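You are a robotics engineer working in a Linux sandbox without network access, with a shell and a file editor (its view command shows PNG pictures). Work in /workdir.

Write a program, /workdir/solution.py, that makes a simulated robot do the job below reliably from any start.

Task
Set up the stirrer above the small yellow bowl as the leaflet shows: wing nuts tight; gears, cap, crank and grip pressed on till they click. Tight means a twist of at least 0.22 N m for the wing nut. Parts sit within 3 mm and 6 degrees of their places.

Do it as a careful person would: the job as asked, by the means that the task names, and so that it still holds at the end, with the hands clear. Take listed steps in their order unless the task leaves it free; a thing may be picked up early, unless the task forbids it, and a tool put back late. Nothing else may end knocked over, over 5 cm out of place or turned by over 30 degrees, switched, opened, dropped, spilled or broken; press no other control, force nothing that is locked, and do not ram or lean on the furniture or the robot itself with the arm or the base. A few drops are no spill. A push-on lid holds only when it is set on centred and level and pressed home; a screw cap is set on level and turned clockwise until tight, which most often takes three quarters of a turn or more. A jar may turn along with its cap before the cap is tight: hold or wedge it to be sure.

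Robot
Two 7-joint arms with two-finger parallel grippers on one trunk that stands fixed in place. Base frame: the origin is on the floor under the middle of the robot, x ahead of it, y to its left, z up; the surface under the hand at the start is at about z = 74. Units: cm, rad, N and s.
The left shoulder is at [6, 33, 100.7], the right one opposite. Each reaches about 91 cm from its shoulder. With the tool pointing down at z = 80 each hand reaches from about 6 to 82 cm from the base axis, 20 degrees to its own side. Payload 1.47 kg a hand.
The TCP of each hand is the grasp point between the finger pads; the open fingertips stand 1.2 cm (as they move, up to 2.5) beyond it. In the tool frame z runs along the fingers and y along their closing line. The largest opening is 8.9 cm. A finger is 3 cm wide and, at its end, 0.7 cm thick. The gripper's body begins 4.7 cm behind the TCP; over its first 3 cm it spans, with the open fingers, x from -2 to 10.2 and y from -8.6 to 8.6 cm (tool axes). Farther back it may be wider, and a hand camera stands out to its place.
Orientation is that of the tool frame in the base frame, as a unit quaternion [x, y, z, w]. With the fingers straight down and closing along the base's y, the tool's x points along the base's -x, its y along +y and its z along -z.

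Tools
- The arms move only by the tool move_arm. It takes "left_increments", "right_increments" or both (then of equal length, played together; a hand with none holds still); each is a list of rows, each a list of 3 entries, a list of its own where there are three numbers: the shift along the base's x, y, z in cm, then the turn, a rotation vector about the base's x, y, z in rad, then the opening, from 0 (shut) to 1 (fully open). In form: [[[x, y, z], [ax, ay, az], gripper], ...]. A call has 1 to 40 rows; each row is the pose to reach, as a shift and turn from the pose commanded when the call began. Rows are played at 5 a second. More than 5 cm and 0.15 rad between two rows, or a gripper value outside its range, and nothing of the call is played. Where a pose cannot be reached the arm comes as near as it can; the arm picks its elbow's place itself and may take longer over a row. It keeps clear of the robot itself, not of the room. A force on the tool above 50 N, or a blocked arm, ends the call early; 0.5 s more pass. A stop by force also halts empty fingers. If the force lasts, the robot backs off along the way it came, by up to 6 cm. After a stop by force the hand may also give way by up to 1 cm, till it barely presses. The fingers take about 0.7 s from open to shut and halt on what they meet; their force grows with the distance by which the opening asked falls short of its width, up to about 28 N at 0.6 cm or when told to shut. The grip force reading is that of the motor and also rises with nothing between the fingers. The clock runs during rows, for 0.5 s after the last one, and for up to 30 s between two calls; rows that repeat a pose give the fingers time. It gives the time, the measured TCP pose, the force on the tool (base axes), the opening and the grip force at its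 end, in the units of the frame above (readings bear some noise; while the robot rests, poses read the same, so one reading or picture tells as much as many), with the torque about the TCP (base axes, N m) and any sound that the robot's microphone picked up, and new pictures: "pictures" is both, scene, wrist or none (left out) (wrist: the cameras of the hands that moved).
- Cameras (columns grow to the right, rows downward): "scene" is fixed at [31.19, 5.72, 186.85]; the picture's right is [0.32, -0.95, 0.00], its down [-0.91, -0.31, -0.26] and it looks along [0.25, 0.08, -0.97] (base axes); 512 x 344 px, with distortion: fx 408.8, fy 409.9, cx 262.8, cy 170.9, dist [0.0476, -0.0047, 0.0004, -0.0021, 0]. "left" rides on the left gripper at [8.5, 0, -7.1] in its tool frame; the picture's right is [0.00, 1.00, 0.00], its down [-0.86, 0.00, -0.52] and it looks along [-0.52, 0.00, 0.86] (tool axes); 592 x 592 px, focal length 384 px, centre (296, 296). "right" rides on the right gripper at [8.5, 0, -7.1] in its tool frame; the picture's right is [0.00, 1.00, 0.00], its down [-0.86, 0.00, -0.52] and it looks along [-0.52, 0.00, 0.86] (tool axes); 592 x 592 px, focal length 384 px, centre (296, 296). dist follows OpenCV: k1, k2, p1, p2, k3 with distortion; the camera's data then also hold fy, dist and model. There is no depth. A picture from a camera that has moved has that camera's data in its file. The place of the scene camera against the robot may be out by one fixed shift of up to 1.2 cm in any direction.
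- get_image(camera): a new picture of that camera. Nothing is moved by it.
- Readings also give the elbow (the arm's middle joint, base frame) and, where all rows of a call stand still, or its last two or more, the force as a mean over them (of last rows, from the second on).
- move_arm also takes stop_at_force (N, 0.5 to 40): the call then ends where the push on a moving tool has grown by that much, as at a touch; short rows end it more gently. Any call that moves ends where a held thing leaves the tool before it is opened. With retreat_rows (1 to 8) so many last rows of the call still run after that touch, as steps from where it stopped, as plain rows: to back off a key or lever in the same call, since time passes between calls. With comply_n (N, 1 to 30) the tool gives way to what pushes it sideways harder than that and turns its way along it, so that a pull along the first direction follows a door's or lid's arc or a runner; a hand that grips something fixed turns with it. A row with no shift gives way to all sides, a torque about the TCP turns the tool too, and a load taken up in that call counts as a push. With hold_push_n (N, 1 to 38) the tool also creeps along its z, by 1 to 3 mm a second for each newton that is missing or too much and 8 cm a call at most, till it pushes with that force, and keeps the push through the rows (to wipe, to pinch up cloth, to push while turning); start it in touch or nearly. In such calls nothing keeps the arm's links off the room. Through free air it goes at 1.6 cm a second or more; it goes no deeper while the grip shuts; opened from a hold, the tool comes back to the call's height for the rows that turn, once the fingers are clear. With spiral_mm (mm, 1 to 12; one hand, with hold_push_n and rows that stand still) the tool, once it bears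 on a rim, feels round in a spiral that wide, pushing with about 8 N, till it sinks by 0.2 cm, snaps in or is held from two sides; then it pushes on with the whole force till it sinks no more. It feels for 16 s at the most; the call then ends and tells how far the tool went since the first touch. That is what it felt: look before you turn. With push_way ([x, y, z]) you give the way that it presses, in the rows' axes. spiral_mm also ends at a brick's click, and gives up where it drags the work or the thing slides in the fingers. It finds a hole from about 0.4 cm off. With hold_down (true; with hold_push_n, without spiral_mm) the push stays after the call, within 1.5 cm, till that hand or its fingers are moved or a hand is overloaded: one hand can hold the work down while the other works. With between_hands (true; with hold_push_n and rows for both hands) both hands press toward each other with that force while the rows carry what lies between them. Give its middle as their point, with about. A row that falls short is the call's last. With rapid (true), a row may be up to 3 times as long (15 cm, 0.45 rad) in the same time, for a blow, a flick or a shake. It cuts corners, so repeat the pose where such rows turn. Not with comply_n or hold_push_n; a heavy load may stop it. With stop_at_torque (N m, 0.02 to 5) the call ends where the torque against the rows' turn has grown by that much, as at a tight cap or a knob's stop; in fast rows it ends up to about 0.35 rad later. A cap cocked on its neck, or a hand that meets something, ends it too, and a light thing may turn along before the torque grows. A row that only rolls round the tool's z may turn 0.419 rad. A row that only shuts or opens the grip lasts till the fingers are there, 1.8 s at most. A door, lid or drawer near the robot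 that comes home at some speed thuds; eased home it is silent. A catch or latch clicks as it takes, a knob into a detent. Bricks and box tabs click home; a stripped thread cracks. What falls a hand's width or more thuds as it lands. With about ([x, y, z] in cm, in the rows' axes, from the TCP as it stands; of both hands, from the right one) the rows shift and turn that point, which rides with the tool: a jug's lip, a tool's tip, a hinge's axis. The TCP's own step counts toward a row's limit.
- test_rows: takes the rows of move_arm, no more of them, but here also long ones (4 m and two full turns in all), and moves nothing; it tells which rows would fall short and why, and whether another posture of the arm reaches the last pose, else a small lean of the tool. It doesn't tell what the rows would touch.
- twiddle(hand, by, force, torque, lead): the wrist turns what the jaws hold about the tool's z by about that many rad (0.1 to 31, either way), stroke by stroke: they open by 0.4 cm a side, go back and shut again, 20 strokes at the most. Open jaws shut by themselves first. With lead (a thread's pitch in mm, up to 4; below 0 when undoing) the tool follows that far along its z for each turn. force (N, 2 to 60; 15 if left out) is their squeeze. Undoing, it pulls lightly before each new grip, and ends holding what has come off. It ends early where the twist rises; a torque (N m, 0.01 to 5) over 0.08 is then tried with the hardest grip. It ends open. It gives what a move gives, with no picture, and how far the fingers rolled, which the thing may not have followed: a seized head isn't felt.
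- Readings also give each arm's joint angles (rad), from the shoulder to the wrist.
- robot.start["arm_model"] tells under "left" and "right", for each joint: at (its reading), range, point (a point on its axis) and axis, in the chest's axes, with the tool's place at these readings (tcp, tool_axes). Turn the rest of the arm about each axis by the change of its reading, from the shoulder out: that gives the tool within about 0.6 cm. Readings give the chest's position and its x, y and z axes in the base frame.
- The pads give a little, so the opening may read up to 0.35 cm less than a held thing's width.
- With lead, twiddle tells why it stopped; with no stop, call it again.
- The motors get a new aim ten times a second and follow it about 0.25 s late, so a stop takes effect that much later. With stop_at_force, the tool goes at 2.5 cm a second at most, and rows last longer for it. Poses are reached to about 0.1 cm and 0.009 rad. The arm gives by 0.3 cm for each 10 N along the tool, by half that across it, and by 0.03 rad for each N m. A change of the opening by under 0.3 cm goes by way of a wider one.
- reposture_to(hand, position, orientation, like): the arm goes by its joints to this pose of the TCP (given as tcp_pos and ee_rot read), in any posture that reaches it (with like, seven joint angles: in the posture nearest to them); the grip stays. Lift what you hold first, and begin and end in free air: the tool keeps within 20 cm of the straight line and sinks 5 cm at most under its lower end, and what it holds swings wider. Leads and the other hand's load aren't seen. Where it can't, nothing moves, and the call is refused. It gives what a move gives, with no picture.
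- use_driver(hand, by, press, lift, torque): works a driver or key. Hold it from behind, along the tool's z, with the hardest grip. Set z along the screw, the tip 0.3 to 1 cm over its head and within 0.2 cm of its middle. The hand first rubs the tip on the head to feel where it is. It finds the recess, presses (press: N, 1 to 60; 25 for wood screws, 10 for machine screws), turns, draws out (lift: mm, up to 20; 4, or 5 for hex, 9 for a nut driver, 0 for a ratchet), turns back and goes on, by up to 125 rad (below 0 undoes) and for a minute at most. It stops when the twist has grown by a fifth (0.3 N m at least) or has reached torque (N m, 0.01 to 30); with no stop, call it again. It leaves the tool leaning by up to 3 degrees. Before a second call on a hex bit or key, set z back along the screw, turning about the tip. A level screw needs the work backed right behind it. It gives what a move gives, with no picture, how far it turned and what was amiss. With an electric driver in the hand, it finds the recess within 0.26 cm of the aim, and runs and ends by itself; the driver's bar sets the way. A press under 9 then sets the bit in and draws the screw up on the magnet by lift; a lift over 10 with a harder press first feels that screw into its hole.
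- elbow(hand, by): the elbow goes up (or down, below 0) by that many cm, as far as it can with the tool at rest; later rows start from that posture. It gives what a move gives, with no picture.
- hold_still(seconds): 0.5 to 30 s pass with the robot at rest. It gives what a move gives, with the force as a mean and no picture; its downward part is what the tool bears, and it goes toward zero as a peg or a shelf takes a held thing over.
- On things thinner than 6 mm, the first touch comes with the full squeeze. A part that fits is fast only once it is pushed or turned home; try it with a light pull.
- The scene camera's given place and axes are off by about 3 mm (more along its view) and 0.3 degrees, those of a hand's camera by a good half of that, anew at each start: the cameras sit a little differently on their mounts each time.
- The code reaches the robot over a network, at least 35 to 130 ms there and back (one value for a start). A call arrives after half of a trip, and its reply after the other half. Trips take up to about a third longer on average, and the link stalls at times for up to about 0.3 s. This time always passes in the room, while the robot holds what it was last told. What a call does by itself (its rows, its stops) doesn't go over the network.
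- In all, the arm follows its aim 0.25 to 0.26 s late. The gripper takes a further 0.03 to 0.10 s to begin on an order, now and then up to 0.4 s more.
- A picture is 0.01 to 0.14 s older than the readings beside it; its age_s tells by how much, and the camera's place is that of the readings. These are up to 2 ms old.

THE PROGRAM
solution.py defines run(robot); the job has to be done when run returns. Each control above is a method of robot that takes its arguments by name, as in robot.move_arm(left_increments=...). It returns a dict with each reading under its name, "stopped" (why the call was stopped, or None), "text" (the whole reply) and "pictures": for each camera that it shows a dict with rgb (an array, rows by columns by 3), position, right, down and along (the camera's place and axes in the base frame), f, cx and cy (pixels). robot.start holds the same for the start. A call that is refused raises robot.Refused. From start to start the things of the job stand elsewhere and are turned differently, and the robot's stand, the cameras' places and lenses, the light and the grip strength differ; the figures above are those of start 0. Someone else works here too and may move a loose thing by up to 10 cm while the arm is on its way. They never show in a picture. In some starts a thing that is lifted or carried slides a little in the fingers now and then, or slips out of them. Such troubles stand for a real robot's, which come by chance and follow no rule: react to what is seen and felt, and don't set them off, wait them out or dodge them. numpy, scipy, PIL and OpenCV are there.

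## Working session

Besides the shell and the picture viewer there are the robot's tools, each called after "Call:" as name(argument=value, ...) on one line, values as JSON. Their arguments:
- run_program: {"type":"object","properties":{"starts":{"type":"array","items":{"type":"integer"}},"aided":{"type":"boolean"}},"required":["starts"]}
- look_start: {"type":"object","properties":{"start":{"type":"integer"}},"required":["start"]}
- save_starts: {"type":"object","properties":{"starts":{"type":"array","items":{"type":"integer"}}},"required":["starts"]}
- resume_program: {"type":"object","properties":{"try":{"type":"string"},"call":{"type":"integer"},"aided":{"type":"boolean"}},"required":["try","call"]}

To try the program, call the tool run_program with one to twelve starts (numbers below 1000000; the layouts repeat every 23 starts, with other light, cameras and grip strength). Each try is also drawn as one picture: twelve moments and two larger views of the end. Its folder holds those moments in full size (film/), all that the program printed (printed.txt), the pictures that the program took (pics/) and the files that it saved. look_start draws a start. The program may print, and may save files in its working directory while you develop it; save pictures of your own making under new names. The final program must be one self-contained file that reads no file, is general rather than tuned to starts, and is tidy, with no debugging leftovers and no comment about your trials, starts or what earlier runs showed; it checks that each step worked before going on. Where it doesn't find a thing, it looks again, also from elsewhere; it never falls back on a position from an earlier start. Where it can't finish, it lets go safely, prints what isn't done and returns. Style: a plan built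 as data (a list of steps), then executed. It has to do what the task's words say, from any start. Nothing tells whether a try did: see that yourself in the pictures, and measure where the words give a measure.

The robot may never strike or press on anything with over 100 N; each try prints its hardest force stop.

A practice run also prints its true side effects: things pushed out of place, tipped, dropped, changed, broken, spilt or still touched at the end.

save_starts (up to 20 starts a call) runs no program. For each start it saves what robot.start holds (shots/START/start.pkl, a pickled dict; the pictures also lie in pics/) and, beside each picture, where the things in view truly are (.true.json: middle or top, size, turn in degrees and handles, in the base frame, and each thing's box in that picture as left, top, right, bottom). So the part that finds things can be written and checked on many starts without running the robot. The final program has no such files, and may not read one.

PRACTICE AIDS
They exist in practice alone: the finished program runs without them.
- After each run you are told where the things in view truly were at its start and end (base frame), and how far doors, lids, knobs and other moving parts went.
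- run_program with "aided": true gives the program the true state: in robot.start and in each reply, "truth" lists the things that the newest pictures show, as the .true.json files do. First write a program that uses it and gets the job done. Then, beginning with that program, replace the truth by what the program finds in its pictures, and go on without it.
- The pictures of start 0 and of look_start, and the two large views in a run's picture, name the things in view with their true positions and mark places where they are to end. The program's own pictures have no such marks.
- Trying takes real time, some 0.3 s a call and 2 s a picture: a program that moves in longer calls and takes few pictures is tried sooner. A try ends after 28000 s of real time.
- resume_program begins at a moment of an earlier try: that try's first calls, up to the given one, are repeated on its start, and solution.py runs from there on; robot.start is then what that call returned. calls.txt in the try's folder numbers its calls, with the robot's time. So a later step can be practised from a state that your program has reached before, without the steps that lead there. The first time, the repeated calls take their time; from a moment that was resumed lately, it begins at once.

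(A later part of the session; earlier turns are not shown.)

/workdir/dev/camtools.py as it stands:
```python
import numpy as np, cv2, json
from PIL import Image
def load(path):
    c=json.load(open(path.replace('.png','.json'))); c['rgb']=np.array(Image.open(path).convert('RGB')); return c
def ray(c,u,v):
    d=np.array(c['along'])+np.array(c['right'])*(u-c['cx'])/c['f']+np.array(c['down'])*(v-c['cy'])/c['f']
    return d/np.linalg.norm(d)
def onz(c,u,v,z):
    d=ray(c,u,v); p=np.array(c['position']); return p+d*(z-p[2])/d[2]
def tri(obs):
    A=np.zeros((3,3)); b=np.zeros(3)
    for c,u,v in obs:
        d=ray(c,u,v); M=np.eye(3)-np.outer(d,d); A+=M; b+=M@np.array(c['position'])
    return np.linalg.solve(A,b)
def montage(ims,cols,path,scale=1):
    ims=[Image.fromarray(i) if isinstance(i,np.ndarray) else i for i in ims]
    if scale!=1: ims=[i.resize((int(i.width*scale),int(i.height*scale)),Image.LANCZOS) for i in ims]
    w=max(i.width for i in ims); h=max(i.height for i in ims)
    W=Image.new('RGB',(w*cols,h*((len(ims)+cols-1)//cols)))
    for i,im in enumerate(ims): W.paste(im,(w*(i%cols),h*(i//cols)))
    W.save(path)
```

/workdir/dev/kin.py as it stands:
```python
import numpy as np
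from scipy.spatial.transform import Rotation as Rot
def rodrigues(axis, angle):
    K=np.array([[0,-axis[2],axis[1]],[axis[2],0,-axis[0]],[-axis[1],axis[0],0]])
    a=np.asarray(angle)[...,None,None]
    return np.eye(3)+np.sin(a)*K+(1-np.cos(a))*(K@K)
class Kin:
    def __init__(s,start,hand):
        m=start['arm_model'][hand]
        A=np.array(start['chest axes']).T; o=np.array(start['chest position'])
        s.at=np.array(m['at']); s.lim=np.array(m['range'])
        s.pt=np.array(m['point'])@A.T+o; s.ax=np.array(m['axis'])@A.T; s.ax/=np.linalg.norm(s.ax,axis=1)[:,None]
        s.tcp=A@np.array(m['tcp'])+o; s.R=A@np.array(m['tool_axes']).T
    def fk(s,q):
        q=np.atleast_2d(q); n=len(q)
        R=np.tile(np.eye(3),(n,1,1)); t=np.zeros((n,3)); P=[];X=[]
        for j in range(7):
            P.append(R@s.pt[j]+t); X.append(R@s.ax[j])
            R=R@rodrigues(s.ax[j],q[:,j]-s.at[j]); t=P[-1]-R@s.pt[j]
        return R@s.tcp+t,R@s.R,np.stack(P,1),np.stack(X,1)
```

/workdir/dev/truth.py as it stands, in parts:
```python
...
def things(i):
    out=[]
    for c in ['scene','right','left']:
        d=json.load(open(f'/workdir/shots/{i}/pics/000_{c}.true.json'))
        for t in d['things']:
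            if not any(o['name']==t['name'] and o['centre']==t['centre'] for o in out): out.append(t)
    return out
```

View /workdir/runs/006_start8/film.png

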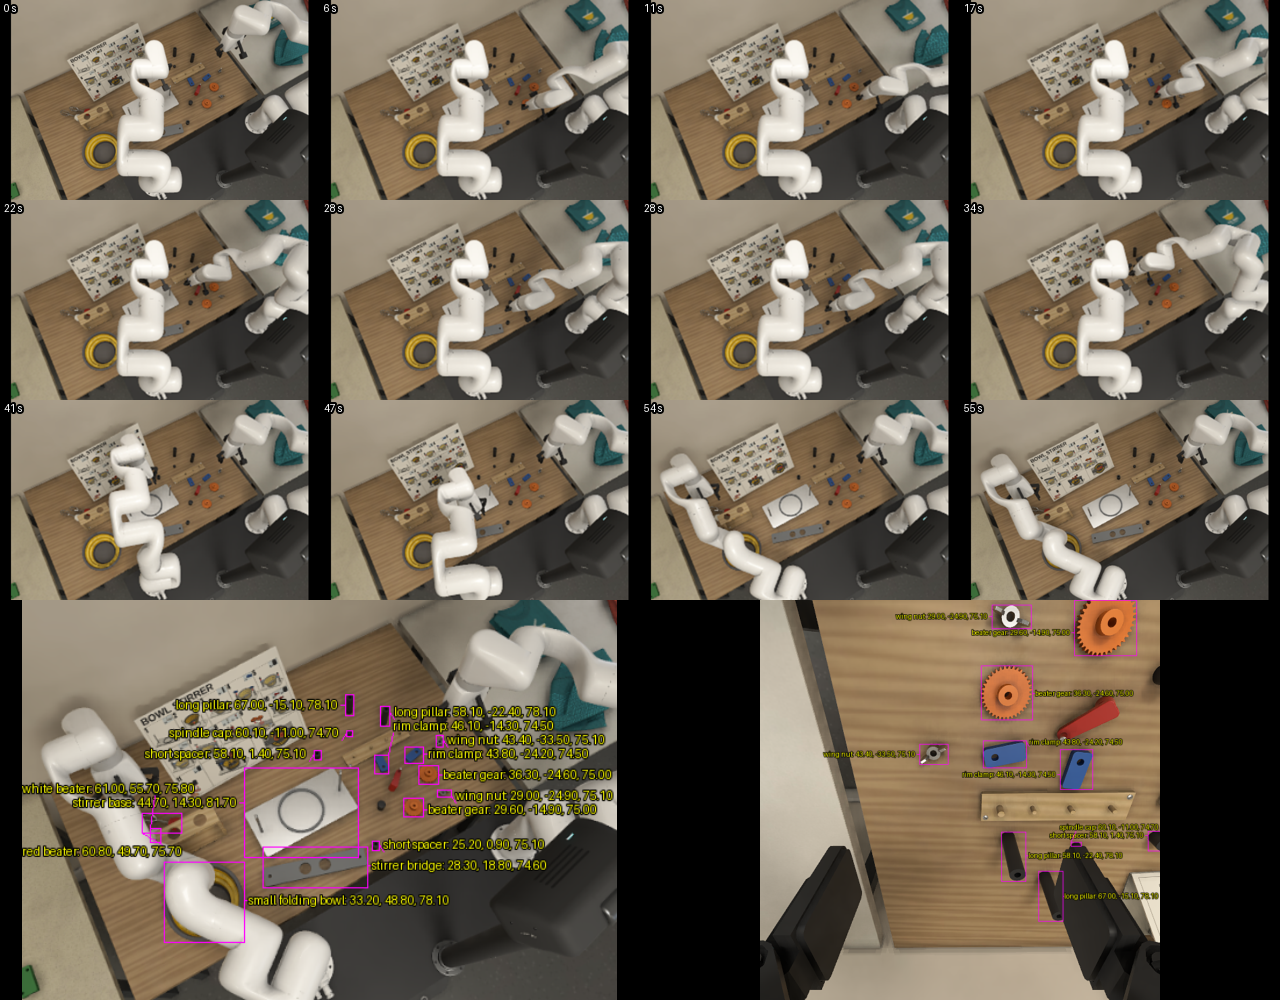

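```bash
cd /workdir; cat >> dev/kin.py <<'E'
    def ik(s,pos,R,seed=None,iters=40):
        pos=np.atleast_2d(np.asarray(pos,float)); R=np.reshape(R,(-1,3,3)); n=len(pos)
        rest=np.tile([0,0.1,0,1.9,0,1.3,0],(n,1))
        w=pos-24.7*R[:,:,2]-s.pt[0]
        rest[:,0]=np.arctan2(w[:,1],w[:,0])*s.ax[0,2]
        q=rest.copy() if seed is None else np.tile(seed,(n,1)).astype(float)
        if seed is None:
            _,R0,_,X=s.fk(q)
            D=np.swapaxes(R0,1,2)@R
            q[:,6]=np.arctan2(D[:,1,0]-D[:,0,1],D[:,0,0]+D[:,1,1])*np.sign((X[:,6]*R0[:,:,2]).sum(1))
        W=np.array([0.1,0,0.4,0,0.15,0,0])
        for it in range(iters):
            p,Rc,P,X=s.fk(q)
            e=np.hstack([(pos-p)/30,Rot.from_matrix(R@np.swapaxes(Rc,1,2)).as_rotvec()])
            J=np.concatenate([np.cross(X,p[:,None]-P)/30,X],2).transpose(0,2,1)
            Jp=np.swapaxes(J,1,2)@np.linalg.inv(J@np.swapaxes(J,1,2)+1e-3*np.eye(6))
            g=W*(rest-q)*(seed is None and it<iters-10)
            dq=g+(Jp@(e-(J@g[...,None])[...,0])[...,None])[...,0]
            q+=dq/np.maximum(1,np.abs(dq).max(1,keepdims=True)/0.35)
            q[:,:6]=np.clip(q[:,:6],s.lim[:6,0]+0.08,s.lim[:6,1]-0.08)
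        if seed is None: q[:,6]=(q[:,6]+np.pi)%(2*np.pi)-np.pi
        return q,np.linalg.norm(e,axis=1)<2e-3
E
cat > dev/lib1.py <<'E'
import pickle,time
DOWN=Rot.from_quat([0,1,0,0])
CAM=np.array([8.5,0,-7.1]); ALONG=np.array([-0.5176,0,0.8556])
def ori(yaw,pitch=0): return Rot.from_rotvec([0,0,yaw])*Rot.from_rotvec([0,-pitch,0])*DOWN
class B:
    def __init__(s,robot):
        s.r=robot; s.st=robot.start; s.K={h:Kin(robot.start,h) for h in ('left','right')} if 'arm_model' in robot.start else None
    def goto(s,hand,pos,R,g,pictures="none",step=4,**kw):
        st=s.st
        p0=np.array(st[hand+'_tcp_pos']); R0=Rot.from_quat(st[hand+'_ee_rot'])
        d=np.array(pos)-p0; rv=(R*R0.inv()).as_rotvec()
        n=int(max(1,np.ceil(np.linalg.norm(d)/step),np.ceil(np.linalg.norm(rv)/0.13)))
        rows=[[(d*(i+1)/n).tolist(),(rv*(i+1)/n).tolist(),g] for i in range(n)]
        rows+= [rows[-1]]*2
        s.st=r=s.r.move_arm(**{hand+'_increments':rows},pictures=pictures,**kw)
        print(r['clock'],hand,np.round(pos,2),r[hand+'_tcp_pos'],r['stopped'],r[hand+'_ft_force'],r[hand+'_gripper_width'])
        return r
    def jump(s,hand,pos,R):
        q,ok=s.K[hand].ik(pos,R.as_matrix())
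        try:
            s.st=r=s.r.reposture_to(hand=hand,position=list(map(float,pos)),orientation=R.as_quat().tolist(),like=q[0].tolist())
            print(r['clock'],'jump',ok,np.round(pos,2),r[hand+'_tcp_pos'],np.round(q[0],2),np.round(np.array(r[hand+'_joint angles'])-q[0],2))
        except s.r.Refused as e: print('refused',ok,np.round(q,2),e)
    def snap(s,hand,name):
        r=s.r.get_image(camera=hand)
        d=dict(r['pictures'][hand]); d.update({k:v for k,v in s.st.items() if k.startswith(hand)}); d['state']={k:v for k,v in s.st.items() if k not in('pictures','text')}
        pickle.dump(d,open(name+'.pkl','wb')); return r
    def look(s,hand,pt,dist,yaw=0,pitch=0,name=None):
        R=ori(yaw,pitch)
        s.jump(hand,np.array(pt)-R.apply(ALONG*dist+CAM),R)
        return s.snap(hand,name)
E
cat dev/kin.py dev/lib1.py > solution.py; cat >> solution.py <<'E'
def run(robot):
    b=B(robot)
    for i,yaw in enumerate([0,1.0,2.0,3.14,4.2,5.0]):
        r=b.look('left',[44.7,14.3,75],36,yaw,-0.2 if i%2 else 0.0,f'base{i}')
    print(r.keys(),r['text'][:300]); print(b.st['text'])
    b.jump('left',[42,12,100],ori(np.pi/2))
    b.jump('right',[40,-18,105],ori(np.pi/2,0.9))
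    for g in (1,0.6,0.3,0):
        b.goto('left',[42,12,100],ori(np.pi/2),g); b.goto('left',[42,12,100],ori(np.pi/2),g)
        b.snap('right',f'gripA{g}'); b.snap('left',f'fing{g}')
    b.jump('left',[42,12,100],ori(np.pi))
    b.snap('right','gripB')
    b.jump('right',[38,-30,100],ori(np.pi))
    b.jump('left',[48,62,95],ori(np.pi))
    for g in (0,0.15,0.3,0.45,0.6,0.8,1):
        b.goto('left',[48,64,78],ori(np.pi),g)
        b.goto('left',[48,64,74.5],ori(np.pi),g,stop_at_force=3,step=0.15)
    print(b.st['text'])
    b.goto('left',[48,64,95],ori(np.pi),g)
E
```

```text
(no output)
```

Call:
run_program(starts=[8])

```text
start 8: the program ran to its end; ended at 76 s after 49 calls; force stops 0; side effects: none; picture: runs/007_start8/film.png
truly, at the start (base frame, cm): stirrer base middle [44.7, 14.3, 81.7], turned -90.0 degrees; small folding bowl middle [33.2, 48.8, 78.1], turned -95.0 degrees; stirrer bridge middle [28.3, 18.8, 74.6], turned -107.0 degrees; red beater middle [60.8, 49.7, 75.7], turned -38.0 degrees; long pillar middle [67.0, -15.1, 78.1], turned 174.0 degrees; rim clamp middle [46.1, -14.3, 74.5], turned -7.0 degrees; short spacer middle [58.1, 1.4, 75.1], turned -173.0 degrees; white beater middle [61.0, 55.7, 75.8], turned -49.0 degrees; long pillar middle [58.1, -22.4, 78.1], turned -167.0 degrees; rim clamp middle [43.8, -24.2, 74.5], turned 102.0 degrees; short spacer middle [25.2, 0.9, 75.1], turned -8.0 degrees; wing nut middle [29.0, -24.9, 75.1], turned 68.0 degrees; wing nut middle [43.4, -33.5, 75.1], turned 120.0 degrees; beater gear middle [36.3, -24.6, 75.0], turned -104.0 degrees; beater gear middle [29.6, -14.9, 75.0], turned -97.0 degrees; spindle cap middle [60.1, -11.0, 74.7], turned -62.0 degrees
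truly, at the end (base frame, cm): stirrer base middle [44.7, 14.3, 81.7], turned -90.0 degrees; small folding bowl middle [33.2, 48.8, 78.1], turned -95.0 degrees; stirrer bridge middle [28.3, 18.8, 74.6], turned -107.0 degrees; red beater middle [60.8, 49.7, 75.7], turned -38.0 degrees; long pillar middle [67.0, -15.1, 78.1], turned 174.0 degrees; rim clamp middle [46.1, -14.3, 74.5], turned -7.0 degrees; short spacer middle [58.1, 1.4, 75.1], turned -173.0 degrees; white beater middle [61.0, 55.7, 75.8], turned -49.0 degrees; long pillar middle [58.1, -22.4, 78.1], turned -167.0 degrees; rim clamp middle [43.8, -24.2, 74.5], turned 102.0 degrees; short spacer middle [25.2, 0.9, 75.1], turned -8.0 degrees; wing nut middle [29.0, -24.9, 75.1], turned 68.0 degrees; wing nut middle [43.4, -33.5, 75.1], turned 120.0 degrees; beater gear middle [36.3, -24.6, 75.0], turned -104.0 degrees; beater gear middle [29.6, -14.9, 75.0], turned -97.0 degrees; spindle cap middle [60.1, -11.0, 74.7], turned -62.0 degrees
78.04] None [-0.4, 1.2, -0.1] 2.68
53.8 left [48.  64.  74.5] [48.02, 63.99, 76.52] stopped in row 13 (left hand): the force on the tool changed by as much as was asked; the commanded pose now lies on the row's line, as far along as the tool got [-0.1, 0.3, 0.8] 2.68
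55.0 left [48 64 78] [47.94, 63.89, 78.01] None [-0.3, 0.3, -0.1] 4.01
58.2 left [48.  64.  74.5] [47.95, 64.13, 76.42] stopped in row 13 (left hand): the force on the tool changed by as much as was asked; the commanded pose now lies on the row's line, as far along as the tool got [0.6, -0.5, 0.8] 4.01
59.4 left [48 64 78] [48.09, 63.83, 78.08] None [-1.2, 0.1, -0.6] 5.29
62.8 left [48.  64.  74.5] [48.07, 64.02, 76.26] stopped in row 14 (left hand): the force on the tool changed by as much as was asked; the commanded pose now lies on the row's line, as far along as the tool got [-0.5, -1.4, 0.3] 5.29
64.0 left [48 64 78] [47.94, 63.95, 77.95] None [0.1, 0.4, -0.6] 7.07
68.1 left [48.  64.  74.5] [48.03, 63.95, 75.89] stopped in row 17 (left hand): the force on the tool changed by as much as was asked; the commanded pose now lies on the row's line, as far along as the tool got [-0.8, -0.6, 1.1] 7.07
69.3 left [48 64 78] [47.9, 64.09, 77.87] None [-0.2, 0.1, -0.4] 8.85
74.0 left [48.  64.  74.5] [48.01, 64.0, 75.25] stopped in row 21 (left hand): the force on the tool changed by as much as was asked; the commanded pose now lies on the row's line, as far along as the tool got [0.1, -0.1, 0.3] 8.85
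clock: 74.0
left_tcp_pos: [48.01, 64.0, 75.25]
left_ee_rot: [1.0, 0.001, 0.003, 0.0]
left_ft_force: [0.1, -0.1, 0.3]
left_wrist_torque: [0.02, -0.01, 0.0]
left_gripper_width: 8.85
left_finger_force: 0.1
left_joint angles: [-0.632, 0.506, -0.005, 2.037, 0.009, 0.595, -0.641]
left_elbow: [21.07, 44.22, 123.59]
right_tcp_pos: [37.96, -30.0, 100.02]
right_ee_rot: [1.0, -0.002, -0.002, 0.0]
right_ft_force: [0.2, -0.2, -0.2]
right_wrist_torque: [0.0, -0.03, 0.01]
right_gripper_width: 8.92
right_finger_force: 0.1
right_joint angles: [0.084, -0.531, 0.009, 2.435, 0.005, 1.239, 0.093]
right_elbow: [-4.27, -33.91, 128.62]
left joints allow a turn about the tool's z of: [3.142, -4.363]
chest position: [0.0, 0.01, 100.71]
chest axes: [[1.0, 0.0, 0.0], [0.0, 1.0, 0.0], [0.0, 0.0, 1.0]]
stopped in row 21 (left hand): the force on the tool changed by as much as was asked; the commanded pose now lies on the row's line, as far along as the tool got
76.0 left [48 64 95] [47.9, 64.11, 95.15] None [-1.0, -0.7, -0.2] 8.85
```

```bash
cd /workdir; d=$(ls -d runs/* | tail -1); grep -v "^right_\|^chest" $d/printed.txt | cut -c1-220 | head -48
```

```text
1.6 jump [ True] [34.57 14.3  98.7 ] [34.57, 14.35, 98.7] [ 0.58 -0.45  0.    2.42 -0.    1.18 -2.56] [ 0. -0. -0.  0. -0. -0.  0.]
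3.4 jump [ True] [ 41.88   9.91 100.24] [41.94, 9.9, 100.21] [ 0.48 -0.15 -0.01  2.11  0.21  1.21 -1.75] [-0.02  0.    0.02 -0.    0.    0.   -0.  ]
5.7 jump [ True] [48.92  5.09 98.7 ] [48.91, 5.1, 98.71] [ 0.58  0.13  0.    1.83 -0.    1.18 -0.56] [-0.08  0.    0.09 -0.   -0.01  0.    0.01]
7.8 jump [ True] [ 49.92  14.29 100.24] [49.95, 14.26, 100.27] [ 0.43 -0.13  0.    2.13 -0.1   0.96  0.49] [-0.02  0.    0.02 -0.    0.    0.    0.01]
9.7 jump [ True] [49.67 23.13 98.7 ] [49.68, 23.17, 98.7] [ 0.22 -0.08  0.    2.08 -0.    1.15  1.28] [ 0.04 -0.   -0.04  0.    0.   -0.   -0.  ]
11.8 jump [ True] [ 43.22  19.31 100.24] [43.16, 19.3, 100.19] [ 0.43 -0.16  0.01  2.1  -0.15  1.34  2.34] [-0.02 -0.    0.02  0.    0.    0.   -0.  ]
dict_keys(['stopped', 'text', 'taken', 'pictures']) taken
clock: 11.8
left_tcp_pos: [43.16, 19.3, 100.19]
left_ee_rot: [0.596, 0.797, 0.059, -0.081]
left_ft_force: [0.2, -0.5, 0.1]
left_wrist_torque: [0.02, -0.01, 0.04]
left_gripper_width: 8.86
left_finger_force: 0.1
left_joint angles: [0.41, -0.161, 0.028, 2.098, -0.148, 1.344, 2.337]
left_elbow: [6.26, 32.6, 130.27]
16.5 jump [ True] [ 42  12 100] [42.05, 12.02, 99.99] [ 0.53 -0.2   0.    2.15 -0.    1.18 -1.04] [ 0.05  0.   -0.05 -0.   -0.01  0.    0.01]
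21.3 jump [ True] [ 40 -18 105] [39.98, -18.0, 105.0] [-0.01 -0.43 -0.07  2.42  0.9   1.36  1.2 ] [ 0.01  0.   -0.   -0.01 -0.01  0.    0.  ]
22.5 left [ 42  12 100] [42.02, 12.03, 99.99] None [0.3, 0.6, -0.1] 8.86
23.7 left [ 42  12 100] [41.98, 11.96, 100.01] None [-0.2, -0.1, -0.2] 8.86
25.1 left [ 42  12 100] [41.89, 12.03, 100.02] None [0.3, -0.5, 0.3] 5.29
26.3 left [ 42  12 100] [42.05, 12.04, 99.9] None [-0.1, 0.5, 0.3] 5.29
27.7 left [ 42  12 100] [42.01, 11.93, 100.01] None [0.8, -0.4, -0.1] 2.71
28.9 left [ 42  12 100] [42.02, 12.02, 99.99] None [0.4, -0.7, -0.4] 2.71
30.3 left [ 42  12 100] [41.97, 11.95, 100.04] None [0.2, -0.4, 0.2] 0.01
31.5 left [ 42  12 100] [41.99, 11.99, 100.06] None [0.1, -0.1, -0.3] 0.01
34.4 jump [ True] [ 42  12 100] [41.97, 12.01, 100.02] [ 0.53 -0.2   0.    2.15 -0.    1.18  0.53] [-0.03 -0.    0.03  0.    0.   -0.   -0.  ]
36.5 jump [ True] [ 38 -30 100] [37.96, -29.97, 100.04] [ 0.09 -0.53 -0.    2.44 -0.    1.24  0.09] [-0.01  0.    0.01 -0.    0.01  0.   -0.  ]
39.4 jump [ True] [48 62 95] [48.09, 61.97, 95.0] [-0.6   0.15  0.    1.91 -0.    1.08 -0.6 ] [ 0.02  0.   -0.02 -0.    0.   -0.   -0.01]
42.2 left [48 64 78] [48.02, 64.14, 77.95] None [0.2, 0.8, 0.7] 0.01
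45.4 left [48.  64.  74.5] [47.89, 63.97, 76.44] stopped in row 13 (left hand): the force on the tool changed by as much as was asked; the commanded pose now lies on the row's line, as far along as the tool got [0.3, -0.
46.6 left [48 64 78] [48.0, 63.95, 77.98] None [0.8, -0.1, -0.6] 1.38
49.5 left [48.  64.  74.5] [48.0, 64.01, 76.53] stopped in row 12 (left hand): the force on the tool changed by as much as was asked; the commanded pose now lies on the row's line, as far along as the tool got [-0.1, 1.0
50.7 left [48 64 78] [47.99, 64.11, 78.04] None [-0.4, 1.2, -0.1] 2.68
53.8 left [48.  64.  74.5] [48.02, 63.99, 76.52] stopped in row 13 (left hand): the force on the tool changed by as much as was asked; the commanded pose now lies on the row's line, as far along as the tool got [-0.1, 0.
55.0 left [48 64 78] [47.94, 63.89, 78.01] None [-0.3, 0.3, -0.1] 4.01
58.2 left [48.  64.  74.5] [47.95, 64.13, 76.42] stopped in row 13 (left hand): the force on the tool changed by as much as was asked; the commanded pose now lies on the row's line, as far along as the tool got [0.6, -0.
59.4 left [48 64 78] [48.09, 63.83, 78.08] None [-1.2, 0.1, -0.6] 5.29
62.8 left [48.  64.  74.5] [48.07, 64.02, 76.26] stopped in row 14 (left hand): the force on the tool changed by as much as was asked; the commanded pose now lies on the row's line, as far along as the tool got [-0.5, -1
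64.0 left [48 64 78] [47.94, 63.95, 77.95] None [0.1, 0.4, -0.6] 7.07
68.1 left [48.  64.  74.5] [48.03, 63.95, 75.89] stopped in row 17 (left hand): the force on the tool changed by as much as was asked; the commanded pose now lies on the row's line, as far along as the tool got [-0.8, -0
69.3 left [48 64 78] [47.9, 64.09, 77.87] None [-0.2, 0.1, -0.4] 8.85
74.0 left [48.  64.  74.5] [48.01, 64.0, 75.25] stopped in row 21 (left hand): the force on the tool changed by as much as was asked; the commanded pose now lies on the row's line, as far along as the tool got [0.1, -0.1
clock: 74.0
left_tcp_pos: [48.01, 64.0, 75.25]
left_ee_rot: [1.0, 0.001, 0.003, 0.0]
left_ft_force: [0.1, -0.1, 0.3]
left_wrist_torque: [0.02, -0.01, 0.0]
```

```bash
cd /workdir; python3 -c "
import sys,pickle; sys.path.insert(0,'dev')
from camtools import *
P=lambda n:pickle.load(open(f'runs/007_start8/{n}.pkl','rb'))
print({k:v for k,v in P('fing0').items() if k not in('rgb','state')})
L=lambda n:P(n)['rgb'][::-1,::-1]
montage([L(n)[100:480,110:490] for n in ['gripA1','gripA0.3','gripB']]+[cv2.resize(L(n),(380,380),interpolation=cv2.INTER_AREA) for n in ['fing0.6','fing0.3','fing0']],3,'pics/a.png',1.25)
"
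```

```text
{'position': array([ 42.04,   3.44, 107.27]), 'right': array([-1.0e+00,  6.0e-04,  1.1e-03]), 'down': array([0.001 , 0.8593, 0.5113]), 'along': array([-6.000e-04,  5.113e-01, -8.593e-01]), 'f': 384.4, 'cx': 296.0, 'cy': 296.0, 'age_s': 0.035, 'left_tcp_pos': [41.99, 11.99, 100.06], 'left_ee_rot': [0.707, -0.707, 0.002, 0.003], 'left_ft_force': [0.1, -0.1, -0.3], 'left_mean force': [-0.19, -0.06, -0.17], 'left_wrist_torque': [-0.01, -0.01, 0.01], 'left_gripper_width': 0.01, 'left_finger_force': 22.7, 'left_joint angles': [0.579, -0.199, -0.051, 2.157, -0.003, 1.18, -1.038], 'left_elbow': [5.89, 33.53, 130.7], "left joints allow a turn about the tool's z of": [2.094, -4.189]}
```

View /workdir/pics/a.png

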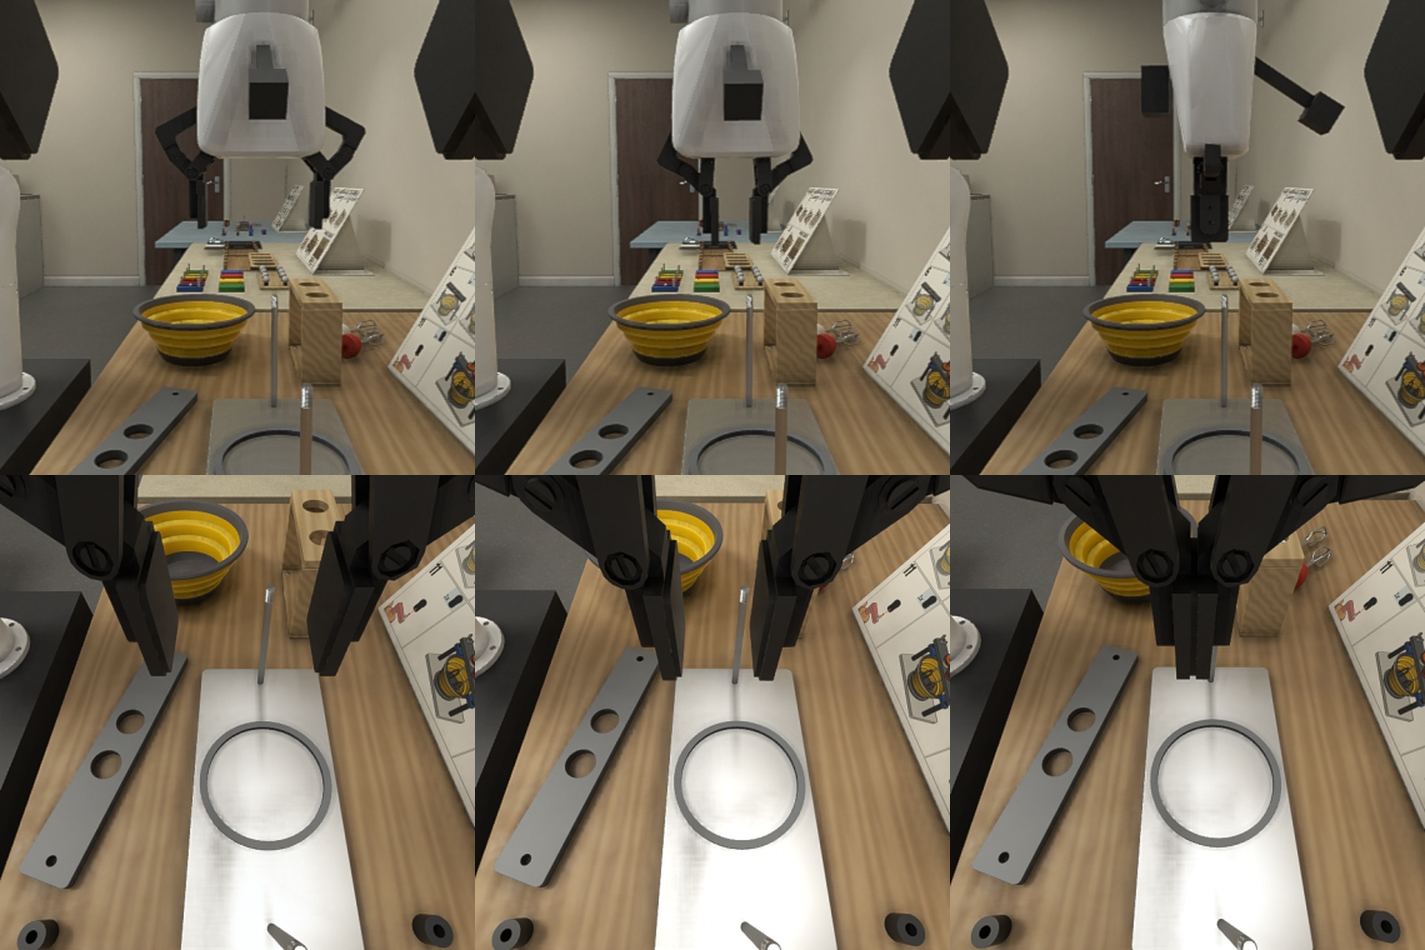

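```bash
cd /workdir; mkdir -p src; cat > src/10_geometry.py <<'E'
# ---------------------------------------------------------------- geometry

X, Y, Z = np.eye(3)
TABLE = 74.0


def unit(vector):
    return np.asarray(vector, float) / np.linalg.norm(vector)


def frame(position=(0, 0, 0), rotation=np.eye(3)):
    pose = np.eye(4)
    pose[:3, :3], pose[:3, 3] = rotation, position
    return pose


def shift(x=0.0, y=0.0, z=0.0):
    return frame((x, y, z))


def turn(vector):
    return frame(rotation=Rotation.from_rotvec(vector).as_matrix())


def inverse(pose):
    return frame(-pose[:3, :3].T @ pose[:3, 3], pose[:3, :3].T)


def apply(pose, points):
    return np.asarray(points) @ pose[:3, :3].T + pose[:3, 3]


def rotation_vector(pose):
    return Rotation.from_matrix(pose[:3, :3]).as_rotvec()


def difference(new, old):
    """Shift and turn, in the base's axes, that lead from one pose to another."""
    return np.r_[new[:3, 3] - old[:3, 3], rotation_vector(new @ old.T)[:3]] if False else \
        np.r_[new[:3, 3] - old[:3, 3], rotation_vector(new[:3, :3] @ old[:3, :3].T)]


def moved(pose, step):
    """The pose after a shift and a turn about its own origin, in the base's axes."""
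    return frame(pose[:3, 3] + step[:3], turn(step[3:])[:3, :3] @ pose[:3, :3])


def yaw_of(pose):
    return math.atan2(pose[1, 0], pose[0, 0])


def wrap(angle, period=2 * np.pi):
    return (angle + period / 2) % period - period / 2


def circle(radius, z, x=0.0, y=0.0):
    angles = np.linspace(0, 2 * np.pi, 24 if radius < 2 else 60, endpoint=False)
    radius *= 1 + angles[1] ** 2 / 12
    return np.c_[x + radius * np.cos(angles), y + radius * np.sin(angles), np.full_like(angles, z)]


def rounded(x0, x1, half, corner, z):
    """Outline of a rectangle with round corners."""
    angles = np.linspace(0, np.pi / 2, 4)
    centres = [(x1 - corner, half - corner), (x0 + corner, half - corner),
               (x0 + corner, corner - half), (x1 - corner, corner - half)]
    return np.array([(x + corner * np.cos(a + k * np.pi / 2), y + corner * np.sin(a + k * np.pi / 2), z)
                     for k, (x, y) in enumerate(centres) for a in angles])


def corners(xs, ys, zs):
    return np.array(list(itertools.product(xs, ys, zs)), float)


class Solid:
    """The convex hull of some points."""

    def __init__(self, *groups):
        points = np.vstack(groups)
        hull = ConvexHull(points)
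        self.points = points[hull.vertices]
        self.faces = points[hull.simplices]
        self.planes = np.unique(hull.equations.round(5), axis=0)
        self.centre = (points.min(0) + points.max(0)) / 2
        self.radius = np.linalg.norm(points - self.centre, axis=1).max()

    def distance(self, points):
        return (points @ self.planes[:, :3].T + self.planes[:, 3]).max(-1)

    def hides(self, eye, points, margin):
        """Which of the points cannot be seen from the eye."""
        rays = points - eye
        nearest = np.clip(rays @ (self.centre - eye) / (rays ** 2).sum(1), 0, 1)[:, None] * rays + eye
        hidden = np.linalg.norm(nearest - self.centre, axis=1) < self.radius + margin
        if hidden.any():
            outside = self.planes[:, :3] @ eye + self.planes[:, 3] - margin
            rate = rays[hidden] @ self.planes[:, :3].T + 1e-9
            when = -outside / rate
            enter = np.where(rate < 0, when, 0).max(1)
            hidden[hidden] = enter < np.minimum(np.where(rate > 0, when, 1).min(1), 1)
        return hidden

    def surface(self, spacing):
        """Points spread over the surface."""
        points = []
        for a, b, c in self.faces:
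            n = int(max(np.linalg.norm([b - a, c - a, c - b], axis=1)) / spacing) + 1
            i, j = np.nonzero(np.add.outer(np.arange(n + 1), np.arange(n + 1)) <= n)
            points.append(a + np.outer(i / n, b - a) + np.outer(j / n, c - a))
        points = np.vstack(points)
        return points[np.unique((points / spacing).round(), axis=0, return_index=True)[1]]


def lathe(*profile, x=0.0):
    """A solid of revolution from pairs of radius and height."""
    return Solid(*[circle(radius, z, x) for radius, z in profile])


def slab(x0, x1, half, corner, z0, z1):
    return Solid(rounded(x0, x1, half, corner, z0), rounded(x0, x1, half, corner, z1))


def box(xs, ys, zs):
    return Solid(corners(xs, ys, zs))


E
python3 - <<'E'
import re
s=open('/workdir/src/10_geometry.py').read()
s=s.replace("""np.r_[new[:3, 3] - old[:3, 3], rotation_vector(new @ old.T)[:3]] if False else \\
        ""","")
open('/workdir/src/10_geometry.py','w').write(s)
E
cat > src/00_head.py <<'E'
"""Sets up the bowl stirrer as its leaflet shows."""

import functools
import itertools
import math
from dataclasses import dataclass, field

import cv2
import numpy as np
from scipy.spatial import ConvexHull, cKDTree
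from scipy.spatial.transform import Rotation

E
python3 -c "
import pickle,glob,numpy as np
from scipy.spatial.transform import Rotation as R
np.set_printoptions(precision=4,suppress=True)
for h in ('left','right'):
  o=[]
  for i in range(26):
    s=pickle.load(open(f'shots/{i}/start.pkl','rb')); c=s['pictures'][h]
    Rt=R.from_quat(s[h+'_ee_rot']).as_matrix()
    o.append(np.r_[Rt.T@(c['position']-np.array(s[h+'_tcp_pos'])),Rt.T@c['along'],Rt.T@c['right'],c['f'],c['cx'],c['cy'],c['rgb'].shape[0]])
  o=np.array(o); print(o.mean(0),o.std(0),o[:,9].min(),o[:,9].max(),set(o[:,12]), c.keys())
"

```

```text
[  8.5042  -0.0166  -7.1415  -0.5172   0.0003   0.8559   0.0005   1.
   0.     384.4    296.     296.     592.    ] [0.073  0.0886 0.0194 0.0008 0.0008 0.0005 0.001  0.     0.0007 0.
 0.     0.     0.    ] 384.4 384.4 {np.float64(592.0)} dict_keys(['position', 'right', 'down', 'along', 'f', 'cx', 'cy', 'age_s', 'rgb'])
[  8.4976   0.0052  -7.1056  -0.5169   0.       0.856    0.0001   1.
   0.     384.4    296.     296.     592.    ] [0.0698 0.0642 0.0154 0.001  0.0008 0.0006 0.001  0.     0.0008 0.
 0.     0.     0.    ] 384.4 384.4 {np.float64(592.0)} dict_keys(['position', 'right', 'down', 'along', 'f', 'cx', 'cy', 'age_s', 'rgb'])
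```

```bash
cd /workdir; python3 -c "
import pickle,glob,numpy as np
from scipy.spatial.transform import Rotation as R
np.set_printoptions(precision=4,suppress=True,linewidth=150)
def rel(c,s,h):
    Rt=R.from_quat(s[h+'_ee_rot']).as_matrix()
    return np.r_[Rt.T@(c['position']-np.array(s[h+'_tcp_pos'])),Rt.T@c['along'],Rt.T@c['right']]
s=pickle.load(open('shots/8/start.pkl','rb')); print(rel(s['pictures']['left'],s,'left'),rel(s['pictures']['right'],s,'right')[:3])
for n in ['base0','base1','base2','base3','base4','base5','fing1','fing0.6','fing0.3','fing0']:
    c=pickle.load(open(f'runs/007_start8/{n}.pkl','rb')); print(n,rel(c,c,'left'))
for n in ['gripA1','gripA0','gripB']:
    c=pickle.load(open(f'runs/007_start8/{n}.pkl','rb')); print(n,rel(c,c,'right'))
for i in range(5):
    s=pickle.load(open(f'shots/{i}/start.pkl','rb')); print(rel(s['pictures']['left'],s,'left')[:3],rel(s['pictures']['right'],s,'right')[:3])
"

```

```text
[ 8.5    -0.13   -7.13   -0.516   0.0005  0.8566 -0.0002  1.     -0.0007] [ 8.43  0.04 -7.12]
base0 [ 8.4702 -0.1031 -7.12   -0.5162 -0.0005  0.8564 -0.0018  1.     -0.0005]
base1 [ 8.5871 -0.0762 -7.1447 -0.5168  0.0005  0.8562 -0.0009  1.0001 -0.0012]
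base2 [ 8.6215  0.0403 -7.1545 -0.5183  0.0017  0.8552 -0.0003  1.     -0.0022]
base3 [ 8.5197  0.1294 -7.1213 -0.5179 -0.0007  0.8555 -0.0018  1.     -0.0002]
base4 [ 8.385   0.0857 -7.1513 -0.5168 -0.0045  0.856  -0.0039  1.      0.003 ]
base5 [ 8.4093 -0.0062 -7.2083 -0.5168 -0.002   0.8561 -0.0021  1.0001  0.0011]
fing1 [ 8.6506 -0.0097 -7.1512 -0.5183  0.0014  0.8551 -0.0016  1.     -0.0026]
fing0.6 [ 8.5998  0.01   -7.1444 -0.5176  0.0002  0.8556 -0.0015  1.     -0.0012]
fing0.3 [ 8.62   -0.0205 -7.15   -0.5178  0.0016  0.8556 -0.0006  1.     -0.0024]
fing0 [ 8.6008 -0.0398 -7.1494 -0.5174 -0.0006  0.8557 -0.0006  1.      0.0003]
gripA1 [ 8.4615 -0.0935 -7.012  -0.5186 -0.0013  0.8551 -0.0016  1.      0.0006]
gripA0 [ 8.4677 -0.0935 -7.0198 -0.5186 -0.0014  0.8551 -0.0017  1.      0.0006]
gripB [ 8.4677 -0.0935 -7.0198 -0.5186 -0.0013  0.8551 -0.0016  1.      0.0006]
[ 8.57 -0.06 -7.12] [ 8.4501 -0.0431 -7.09  ]
[ 8.36 -0.05 -7.14] [ 8.5058  0.08   -7.107 ]
[ 8.45  0.12 -7.13] [ 8.6   0.01 -7.1 ]
[ 8.56 -0.11 -7.16] [ 8.41 -0.03 -7.09]
[ 8.42  0.08 -7.16] [ 8.5956  0.0972 -7.0972]
```

```bash
cd /workdir; cat > src/20_shapes.py <<'E'
# ---------------------------------------------------------------- the things

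@dataclass(eq=False)
class Shape:
    """A kind of thing: convex solids, and rims (closed lines on faces that look along z)."""

    name: str
    solids: list
    rims: list = field(default_factory=list)

    @functools.cached_property
    def cloud(self):
        return np.vstack([solid.surface(0.5 if solid.radius < 6 else 0.9) for solid in self.solids])


@dataclass(eq=False)
class Thing:
    shape: Shape
    pose: np.ndarray


MOUNT = frame((8.5, 0, -7.12), np.array([[0, -0.856, -0.517], [1, 0, 0], [0, -0.517, 0.856]]))
FULL_WIDTH = 8.88


def tip_reach(width):
    """How far the fingertips stand beyond the TCP at an opening."""
    return float(np.interp(width, [0, 2.7, 4.0, 5.3, 7.1, 8.9], [2.48, 2.52, 2.42, 2.26, 1.88, 1.22]))


@functools.lru_cache(maxsize=None)
def finger_solids(width):
    tip, half = tip_reach(width), width / 2
    knuckle = corners((-1.3, 1.3), np.array([-2, 0]) + 5.75 + 0.33 * width, np.array([-1.3, 0.9]) + tip - 7.7)
    pivot = corners((-1.5, 1.5), (half + 0.3, half + 1.75), (tip - 4.9, tip - 3.5))
    parts = [corners((-1.5, 1.5), (half, half + 0.7), (tip - 1.4, tip)),
             corners((-1.5, 1.5), (half, half + 1.35), (tip - 4.2, tip - 1.3)),
             np.vstack([pivot, knuckle]),
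             np.vstack([pivot, corners((-1.5, 1.5), (1.0, 2.6), (-6, -4.7))])]
    return [Solid(points * (1, side, 1)) for points in parts for side in (1, -1)]


HAND_BODY = [Solid(corners((-2.1, 2.1), (-4.6, 4.6), (-4.7,)), corners((-3.1, 3.1), (-5.4, 5.4), (-7,)),
                   corners((-4, 4), (-5.4, 5.4), (-16,))),
             box((-6, -3), (-1.8, 1.8), (-12.8, -8.4)),
             Solid(corners((7.3, 10.6), (-1.6, 1.6), (-9.6, -6.2)), corners((3,), (-1, 1), (-13.2, -11))),
             lathe((4.7, -15), (4.7, -31))]


E
cat > src/30_sight.py <<'E'
# ---------------------------------------------------------------- sight

class View:
    """One picture of a hand's camera."""

    def __init__(self, picture, arm):
        self.arm, self.width = arm, round(arm.width, 1)
        self.rgb = np.asarray(picture["rgb"], np.float32)
        self.focal, self.middle = picture["f"], np.array([picture["cx"], picture["cy"]]) - 0.5
        axes = Rotation.from_matrix(np.array([picture[k] for k in ("right", "down", "along")]).T)
        self.given = frame(picture["position"], axes.as_matrix())
        self.tool = self.given @ inverse(MOUNT)

    @property
    def pose(self):
        return self.given @ self.arm.camera_error

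    def project(self, points):
        local = apply(inverse(self.pose), points)
        return local[..., :2] / np.maximum(local[..., 2:], 0.5) * self.focal + self.middle

    def on_level(self, pixels, height):
        """Where the rays through some pixels meet a level plane."""
        flat = (np.asarray(pixels, float) - self.middle) / self.focal
        rays = np.concatenate([flat, np.ones_like(flat[..., :1])], -1) @ self.pose[:3, :3].T
        return self.pose[:3, 3] + rays * (height - self.pose[2, 3]) / np.minimum(rays[..., 2:], -1e-3)

    def sample(self, image, pixels):
        pixels = np.asarray(pixels, np.float32)
        return cv2.remap(image, pixels[..., 0], pixels[..., 1], cv2.INTER_LINEAR, borderMode=cv2.BORDER_REPLICATE)

    def shows(self, points, others=(), margin=0.12):
        """Which points lie in the picture and behind neither the fingers nor other things."""
        pixels = self.project(points)
        seen = ((pixels > 6) & (pixels < np.array(self.rgb.shape[1::-1]) - 7)).all(-1)
        blockers = [(self.tool, finger_solids(self.width))] + [(t.pose, t.shape.solids) for t in others]
        for pose, solids in blockers:
            back = inverse(pose)
            eye, local = apply(back, self.pose[:3, 3]), apply(back, points)
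            for solid in solids:
                seen &= ~solid.hides(eye, local, margin)
        return seen


def outline(thing, view, others=()):
    """Points along the visible edges of a thing, and the outward directions there in the picture."""
    eye = apply(inverse(thing.pose), view.pose[:3, 3])
    loops = [(solid.points, solid) for solid in thing.shape.solids]
    loops += [(rim, None) for rim in thing.shape.rims if eye[2] > rim[0, 2] + 0.25 * np.linalg.norm(eye - rim[0])]
    points, normals = [], []
    for loop, own in loops:
        pixels = view.project(apply(thing.pose, loop))
        order = cv2.convexHull(pixels.astype(np.float32), returnPoints=False).ravel()
        order = np.r_[order, order[0]]
        sides = np.diff(pixels[order], axis=0)
        ends = np.r_[0, np.cumsum(np.linalg.norm(sides, axis=1) + 1e-9)]
        along = np.arange(0.5, ends[-1], max(2.5, ends[-1] / 150))
        side = np.searchsorted(ends, along) - 1
        share = ((along - ends[side]) / np.diff(ends)[side])[:, None]
        local = loop[order[side]] * (1 - share) + loop[order[side + 1]] * share
        free = np.ones(len(local), bool)
        for solid in thing.shape.solids:
            if solid is not own:
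                free &= ~solid.hides(eye, local, 0.02 if own else -0.03)
        points.append(local[free])
        normals.append((sides[side, ::-1] * (1, -1) / np.diff(ends)[side, None])[free])
    points, normals = apply(thing.pose, np.vstack(points)), np.vstack(normals)
    seen = view.shows(points, [other for other in others if other is not thing])
    return points[seen], normals[seen]


def edge_offsets(view, pixels, normals, reach):
    """How far along each normal the clearest edge lies, and how clear it is (0 to 1)."""
    steps = np.arange(-reach - 1, reach + 1.01, 0.5)
    line = pixels[:, None] + normals[:, None] * steps[:, None]
    across = normals[:, None, ::-1] * (0.8, -0.8)
    profile = sum(view.sample(view.rgb, line + k * across) for k in (-1, 0, 1)) / 3
    level = (profile[:, 2:] + profile[:, :-2]).mean(-1) / 2
    strength = np.linalg.norm(profile[:, 2:] - profile[:, :-2], axis=-1) / np.sqrt(level.mean(1, keepdims=True) + 20)
    peaks = (strength[:, 1:-1] >= strength[:, 2:]) & (strength[:, 1:-1] >= strength[:, :-2])
    liking = peaks * strength[:, 1:-1] / (1 + (steps[2:-2] / reach) ** 2)
    rows, best = np.arange(len(pixels)), liking.argmax(1) + 1
    low, top, high = (strength[rows, best + k] for k in (-1, 0, 1))
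    offsets = steps[best + 1] + 0.25 * np.clip((high - low) / (2 * top - low - high + 1e-6), -1, 1)
    return offsets, np.clip(top - 0.4, 0, 1.5) / 1.5 * peaks[rows, best - 1]


def edge_equations(thing, view, others, reach):
    """Weighted misses of a thing's edges, with their slopes by the thing's and the camera's pose."""
    points, normals = outline(thing, view, others)
    if len(points) < 6:
        return np.zeros((0, 6)), np.zeros((0, 6)), np.zeros(0), np.zeros(0)
    offsets, clarity = edge_offsets(view, view.project(points), normals, reach)
    local = apply(inverse(view.pose), points)
    slope = np.c_[normals, -(normals * local[:, :2]).sum(1) / local[:, 2]] * view.focal / local[:, 2:]
    world = slope @ view.pose[:3, :3].T
    by_thing = np.c_[world, np.cross(points - thing.pose[:3, 3], world)]
    by_camera = -np.c_[slope, np.cross(local, slope)]
    return by_thing, by_camera, offsets, clarity / (1 + (offsets / (0.4 * reach)) ** 2) ** 2


E
cat > dev/base.py <<'E'
import sys,pickle,glob,types
sys.path.insert(0,'/workdir/dev')
for f in sorted(glob.glob('/workdir/src/*.py')): exec(compile(open(f).read(),f,'exec'))
from camtools import montage
np.set_printoptions(precision=3,suppress=True,linewidth=160)
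def fake_arm(name='left'): return types.SimpleNamespace(name=name,width=8.88,camera_error=np.eye(4))
def draw(view,things,scale=3,crop=None,others=()):
    im=cv2.resize(view.rgb.astype(np.uint8),None,fx=scale,fy=scale,interpolation=cv2.INTER_CUBIC)
    allp=[]
    for t in things:
        p,n=outline(t,view,others); uv=(view.project(p)+.5)*scale-.5; allp.append(uv)
        for u,v in uv: cv2.circle(im,(int(round(u)),int(round(v))),0 if scale<3 else 1,(0,255,0),-1)
    if crop:
        a=np.vstack(allp); c=((a.min(0)+a.max(0))/2).astype(int) if len(a) else np.array([296*scale]*2)
        im=cv2.copyMakeBorder(im,crop,crop,crop,crop,0)[c[1]+crop//2:c[1]+crop+crop//2,c[0]+crop//2:c[0]+crop+crop//2]
    return im[::-1,::-1]
def numfit(make,p0,sig,views,arm,cal=True,reaches=(6,6,4,4,3,3,2,2,2,1.5,1.5)):
    """make(p)->things; numeric fit of params and camera."""
    p=np.array(p0,float); sig=np.array(sig,float); n=len(p)
    for reach in reaches:
        T=make(p); Ts=[make(p+1e-2*np.eye(n)[i]) for i in range(n)]
        H=np.diag(np.r_[1/sig**2,[1/.17**2]*3,[1/.003**2]*3]) ; g=np.zeros(n+6)
        ce=difference(arm.camera_error,np.eye(4)); g[:n]=-(p-p0)/sig**2; g[n:]=-np.diag(H)[n:]*ce
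        if not cal: H[n:,n:]+=np.eye(6)*1e14
        tot=[]
        for v in views:
            for k,t in enumerate(T):
                P,N=outline(t,v,T)
                if len(P)<6: continue
                _,Jc,off,w=edge_equations(t,v,T,reach)
                V=apply(t.pose,np.vstack([s.src for s in t.shape.solids]+t.shape.rims)); uv=v.project(V)
                own=np.concatenate([[i]*len(s) for i,s in enumerate([s.src for s in t.shape.solids]+t.shape.rims)])
                d,idx=cKDTree(V).query(P,k=2); wt=d[:,::-1]/(d.sum(1,keepdims=True)+1e-9)
                J=np.zeros((len(P),n))
                for i in range(n):
                    t2=Ts[i][k]; dv=(v.project(apply(t2.pose,np.vstack([s.src for s in t2.shape.solids]+t2.shape.rims)))-uv)/1e-2
                    J[:,i]=((dv[idx]*wt[...,None]).sum(1)*N).sum(1)
                J=np.c_[J,Jc]; H+=J.T@(J*w[:,None]); g+=J.T@(w*off); tot.append(np.c_[off,w])
        d=np.linalg.solve(H,g); p+=d[:n]; arm.camera_error=moved(arm.camera_error,d[n:])
    tot=np.vstack(tot); print('rms',np.sqrt((tot[:,0]**2*tot[:,1]).sum()/tot[:,1].sum()),'w',tot[:,1].mean(),'cam',difference(arm.camera_error,np.eye(4))*[1,1,1,57.3,57.3,57.3])
    return p,np.sqrt(np.diag(np.linalg.inv(H)))[:n]
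_oi=Solid.__init__
def _ni(self,*g):
    _oi(self,*g); self.src=np.vstack(g)
Solid.__init__=_ni
E
cat > dev/m1.py <<'E'
exec(open('/workdir/dev/base.py').read())
arm=fake_arm()
V=[View(pickle.load(open(f'runs/007_start8/base{i}.pkl','rb')),arm) for i in range(6)]
V+=[View(pickle.load(open(f'runs/006_start8/{n}.pkl','rb')),arm) for n in ['base_a','rod_a','bridge_a','bowl_a','bowl_b']]
names='x y yaw hx hy corner top ro ri rz rodx rodr rodz  bx by byaw bl bw bt bc h1 h2 r1 r2 e1 e2 er  wx wy R Z Ri zl'.split()
p0=[44.7,14.3,-np.pi/2,15,7.5,.8,1.0,6.9,6.15,1.6,12.6,.4,15.4, 28.3,18.8,-1.868,14.5,2.6,1.2,.6,-2.6,2.6,1.62,1.62,-12.6,12.6,.5, 33.2,48.8,10.1,8.2,8.7,7.6]
def make(p):
    q=types.SimpleNamespace(**dict(zip(names,p)))
    base=Shape('b',[slab(-q.hx,q.hx,q.hy,q.corner,0,q.top)]+[lathe((q.rodr,q.top),(q.rodr,q.rodz-.1),(q.rodr-.1,q.rodz),x=s*q.rodx) for s in(1,-1)],[circle(q.ro,q.rz),circle(q.ri,q.rz)])
    br=Shape('br',[slab(-q.bl,q.bl,q.bw,q.bc,0,q.bt)],[circle(q.r1,q.bt,q.h1),circle(q.r2,q.bt,q.h2),circle(q.er,q.bt,q.e1),circle(q.er,q.bt,q.e2)])
    bowl=Shape('w',[lathe((q.R,q.Z-.1),(q.R,q.zl))],[circle(q.Ri,q.Z)])
    return [Thing(base,shift(q.x,q.y,74)@turn(Z*q.yaw)),Thing(br,shift(q.bx,q.by,74)@turn(Z*q.byaw)),Thing(bowl,shift(q.wx,q.wy,74))]
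p,s=numfit(make,p0,[.3]*len(p0),V,arm)
print(' '.join(f'{n}={a:.3f}' for n,a in zip(names,p)))
montage([draw(V[i],make(p),2,others=make(p))[250:950,150:1050] for i in (2,7,9,10)],2,'pics/a.png',0.8)
E
python3 dev/m1.py
```

```text
rms 0.2499836580771057 w 0.5646611292594085 cam [ 0.151 -0.063  0.138  0.1    0.233 -0.113]
x=44.629 y=14.159 yaw=-1.571 hx=14.923 hy=7.441 corner=0.723 top=1.504 ro=6.835 ri=5.987 rz=1.681 rodx=12.781 rodr=0.387 rodz=15.082 bx=28.291 by=18.686 byaw=-1.872 bl=14.445 bw=2.558 bt=1.316 bc=0.565 h1=-2.789 h2=2.801 r1=1.665 r2=1.663 e1=-12.779 e2=12.783 er=0.483 wx=33.229 wy=49.094 R=10.030 Z=7.864 Ri=8.923 zl=7.397
```

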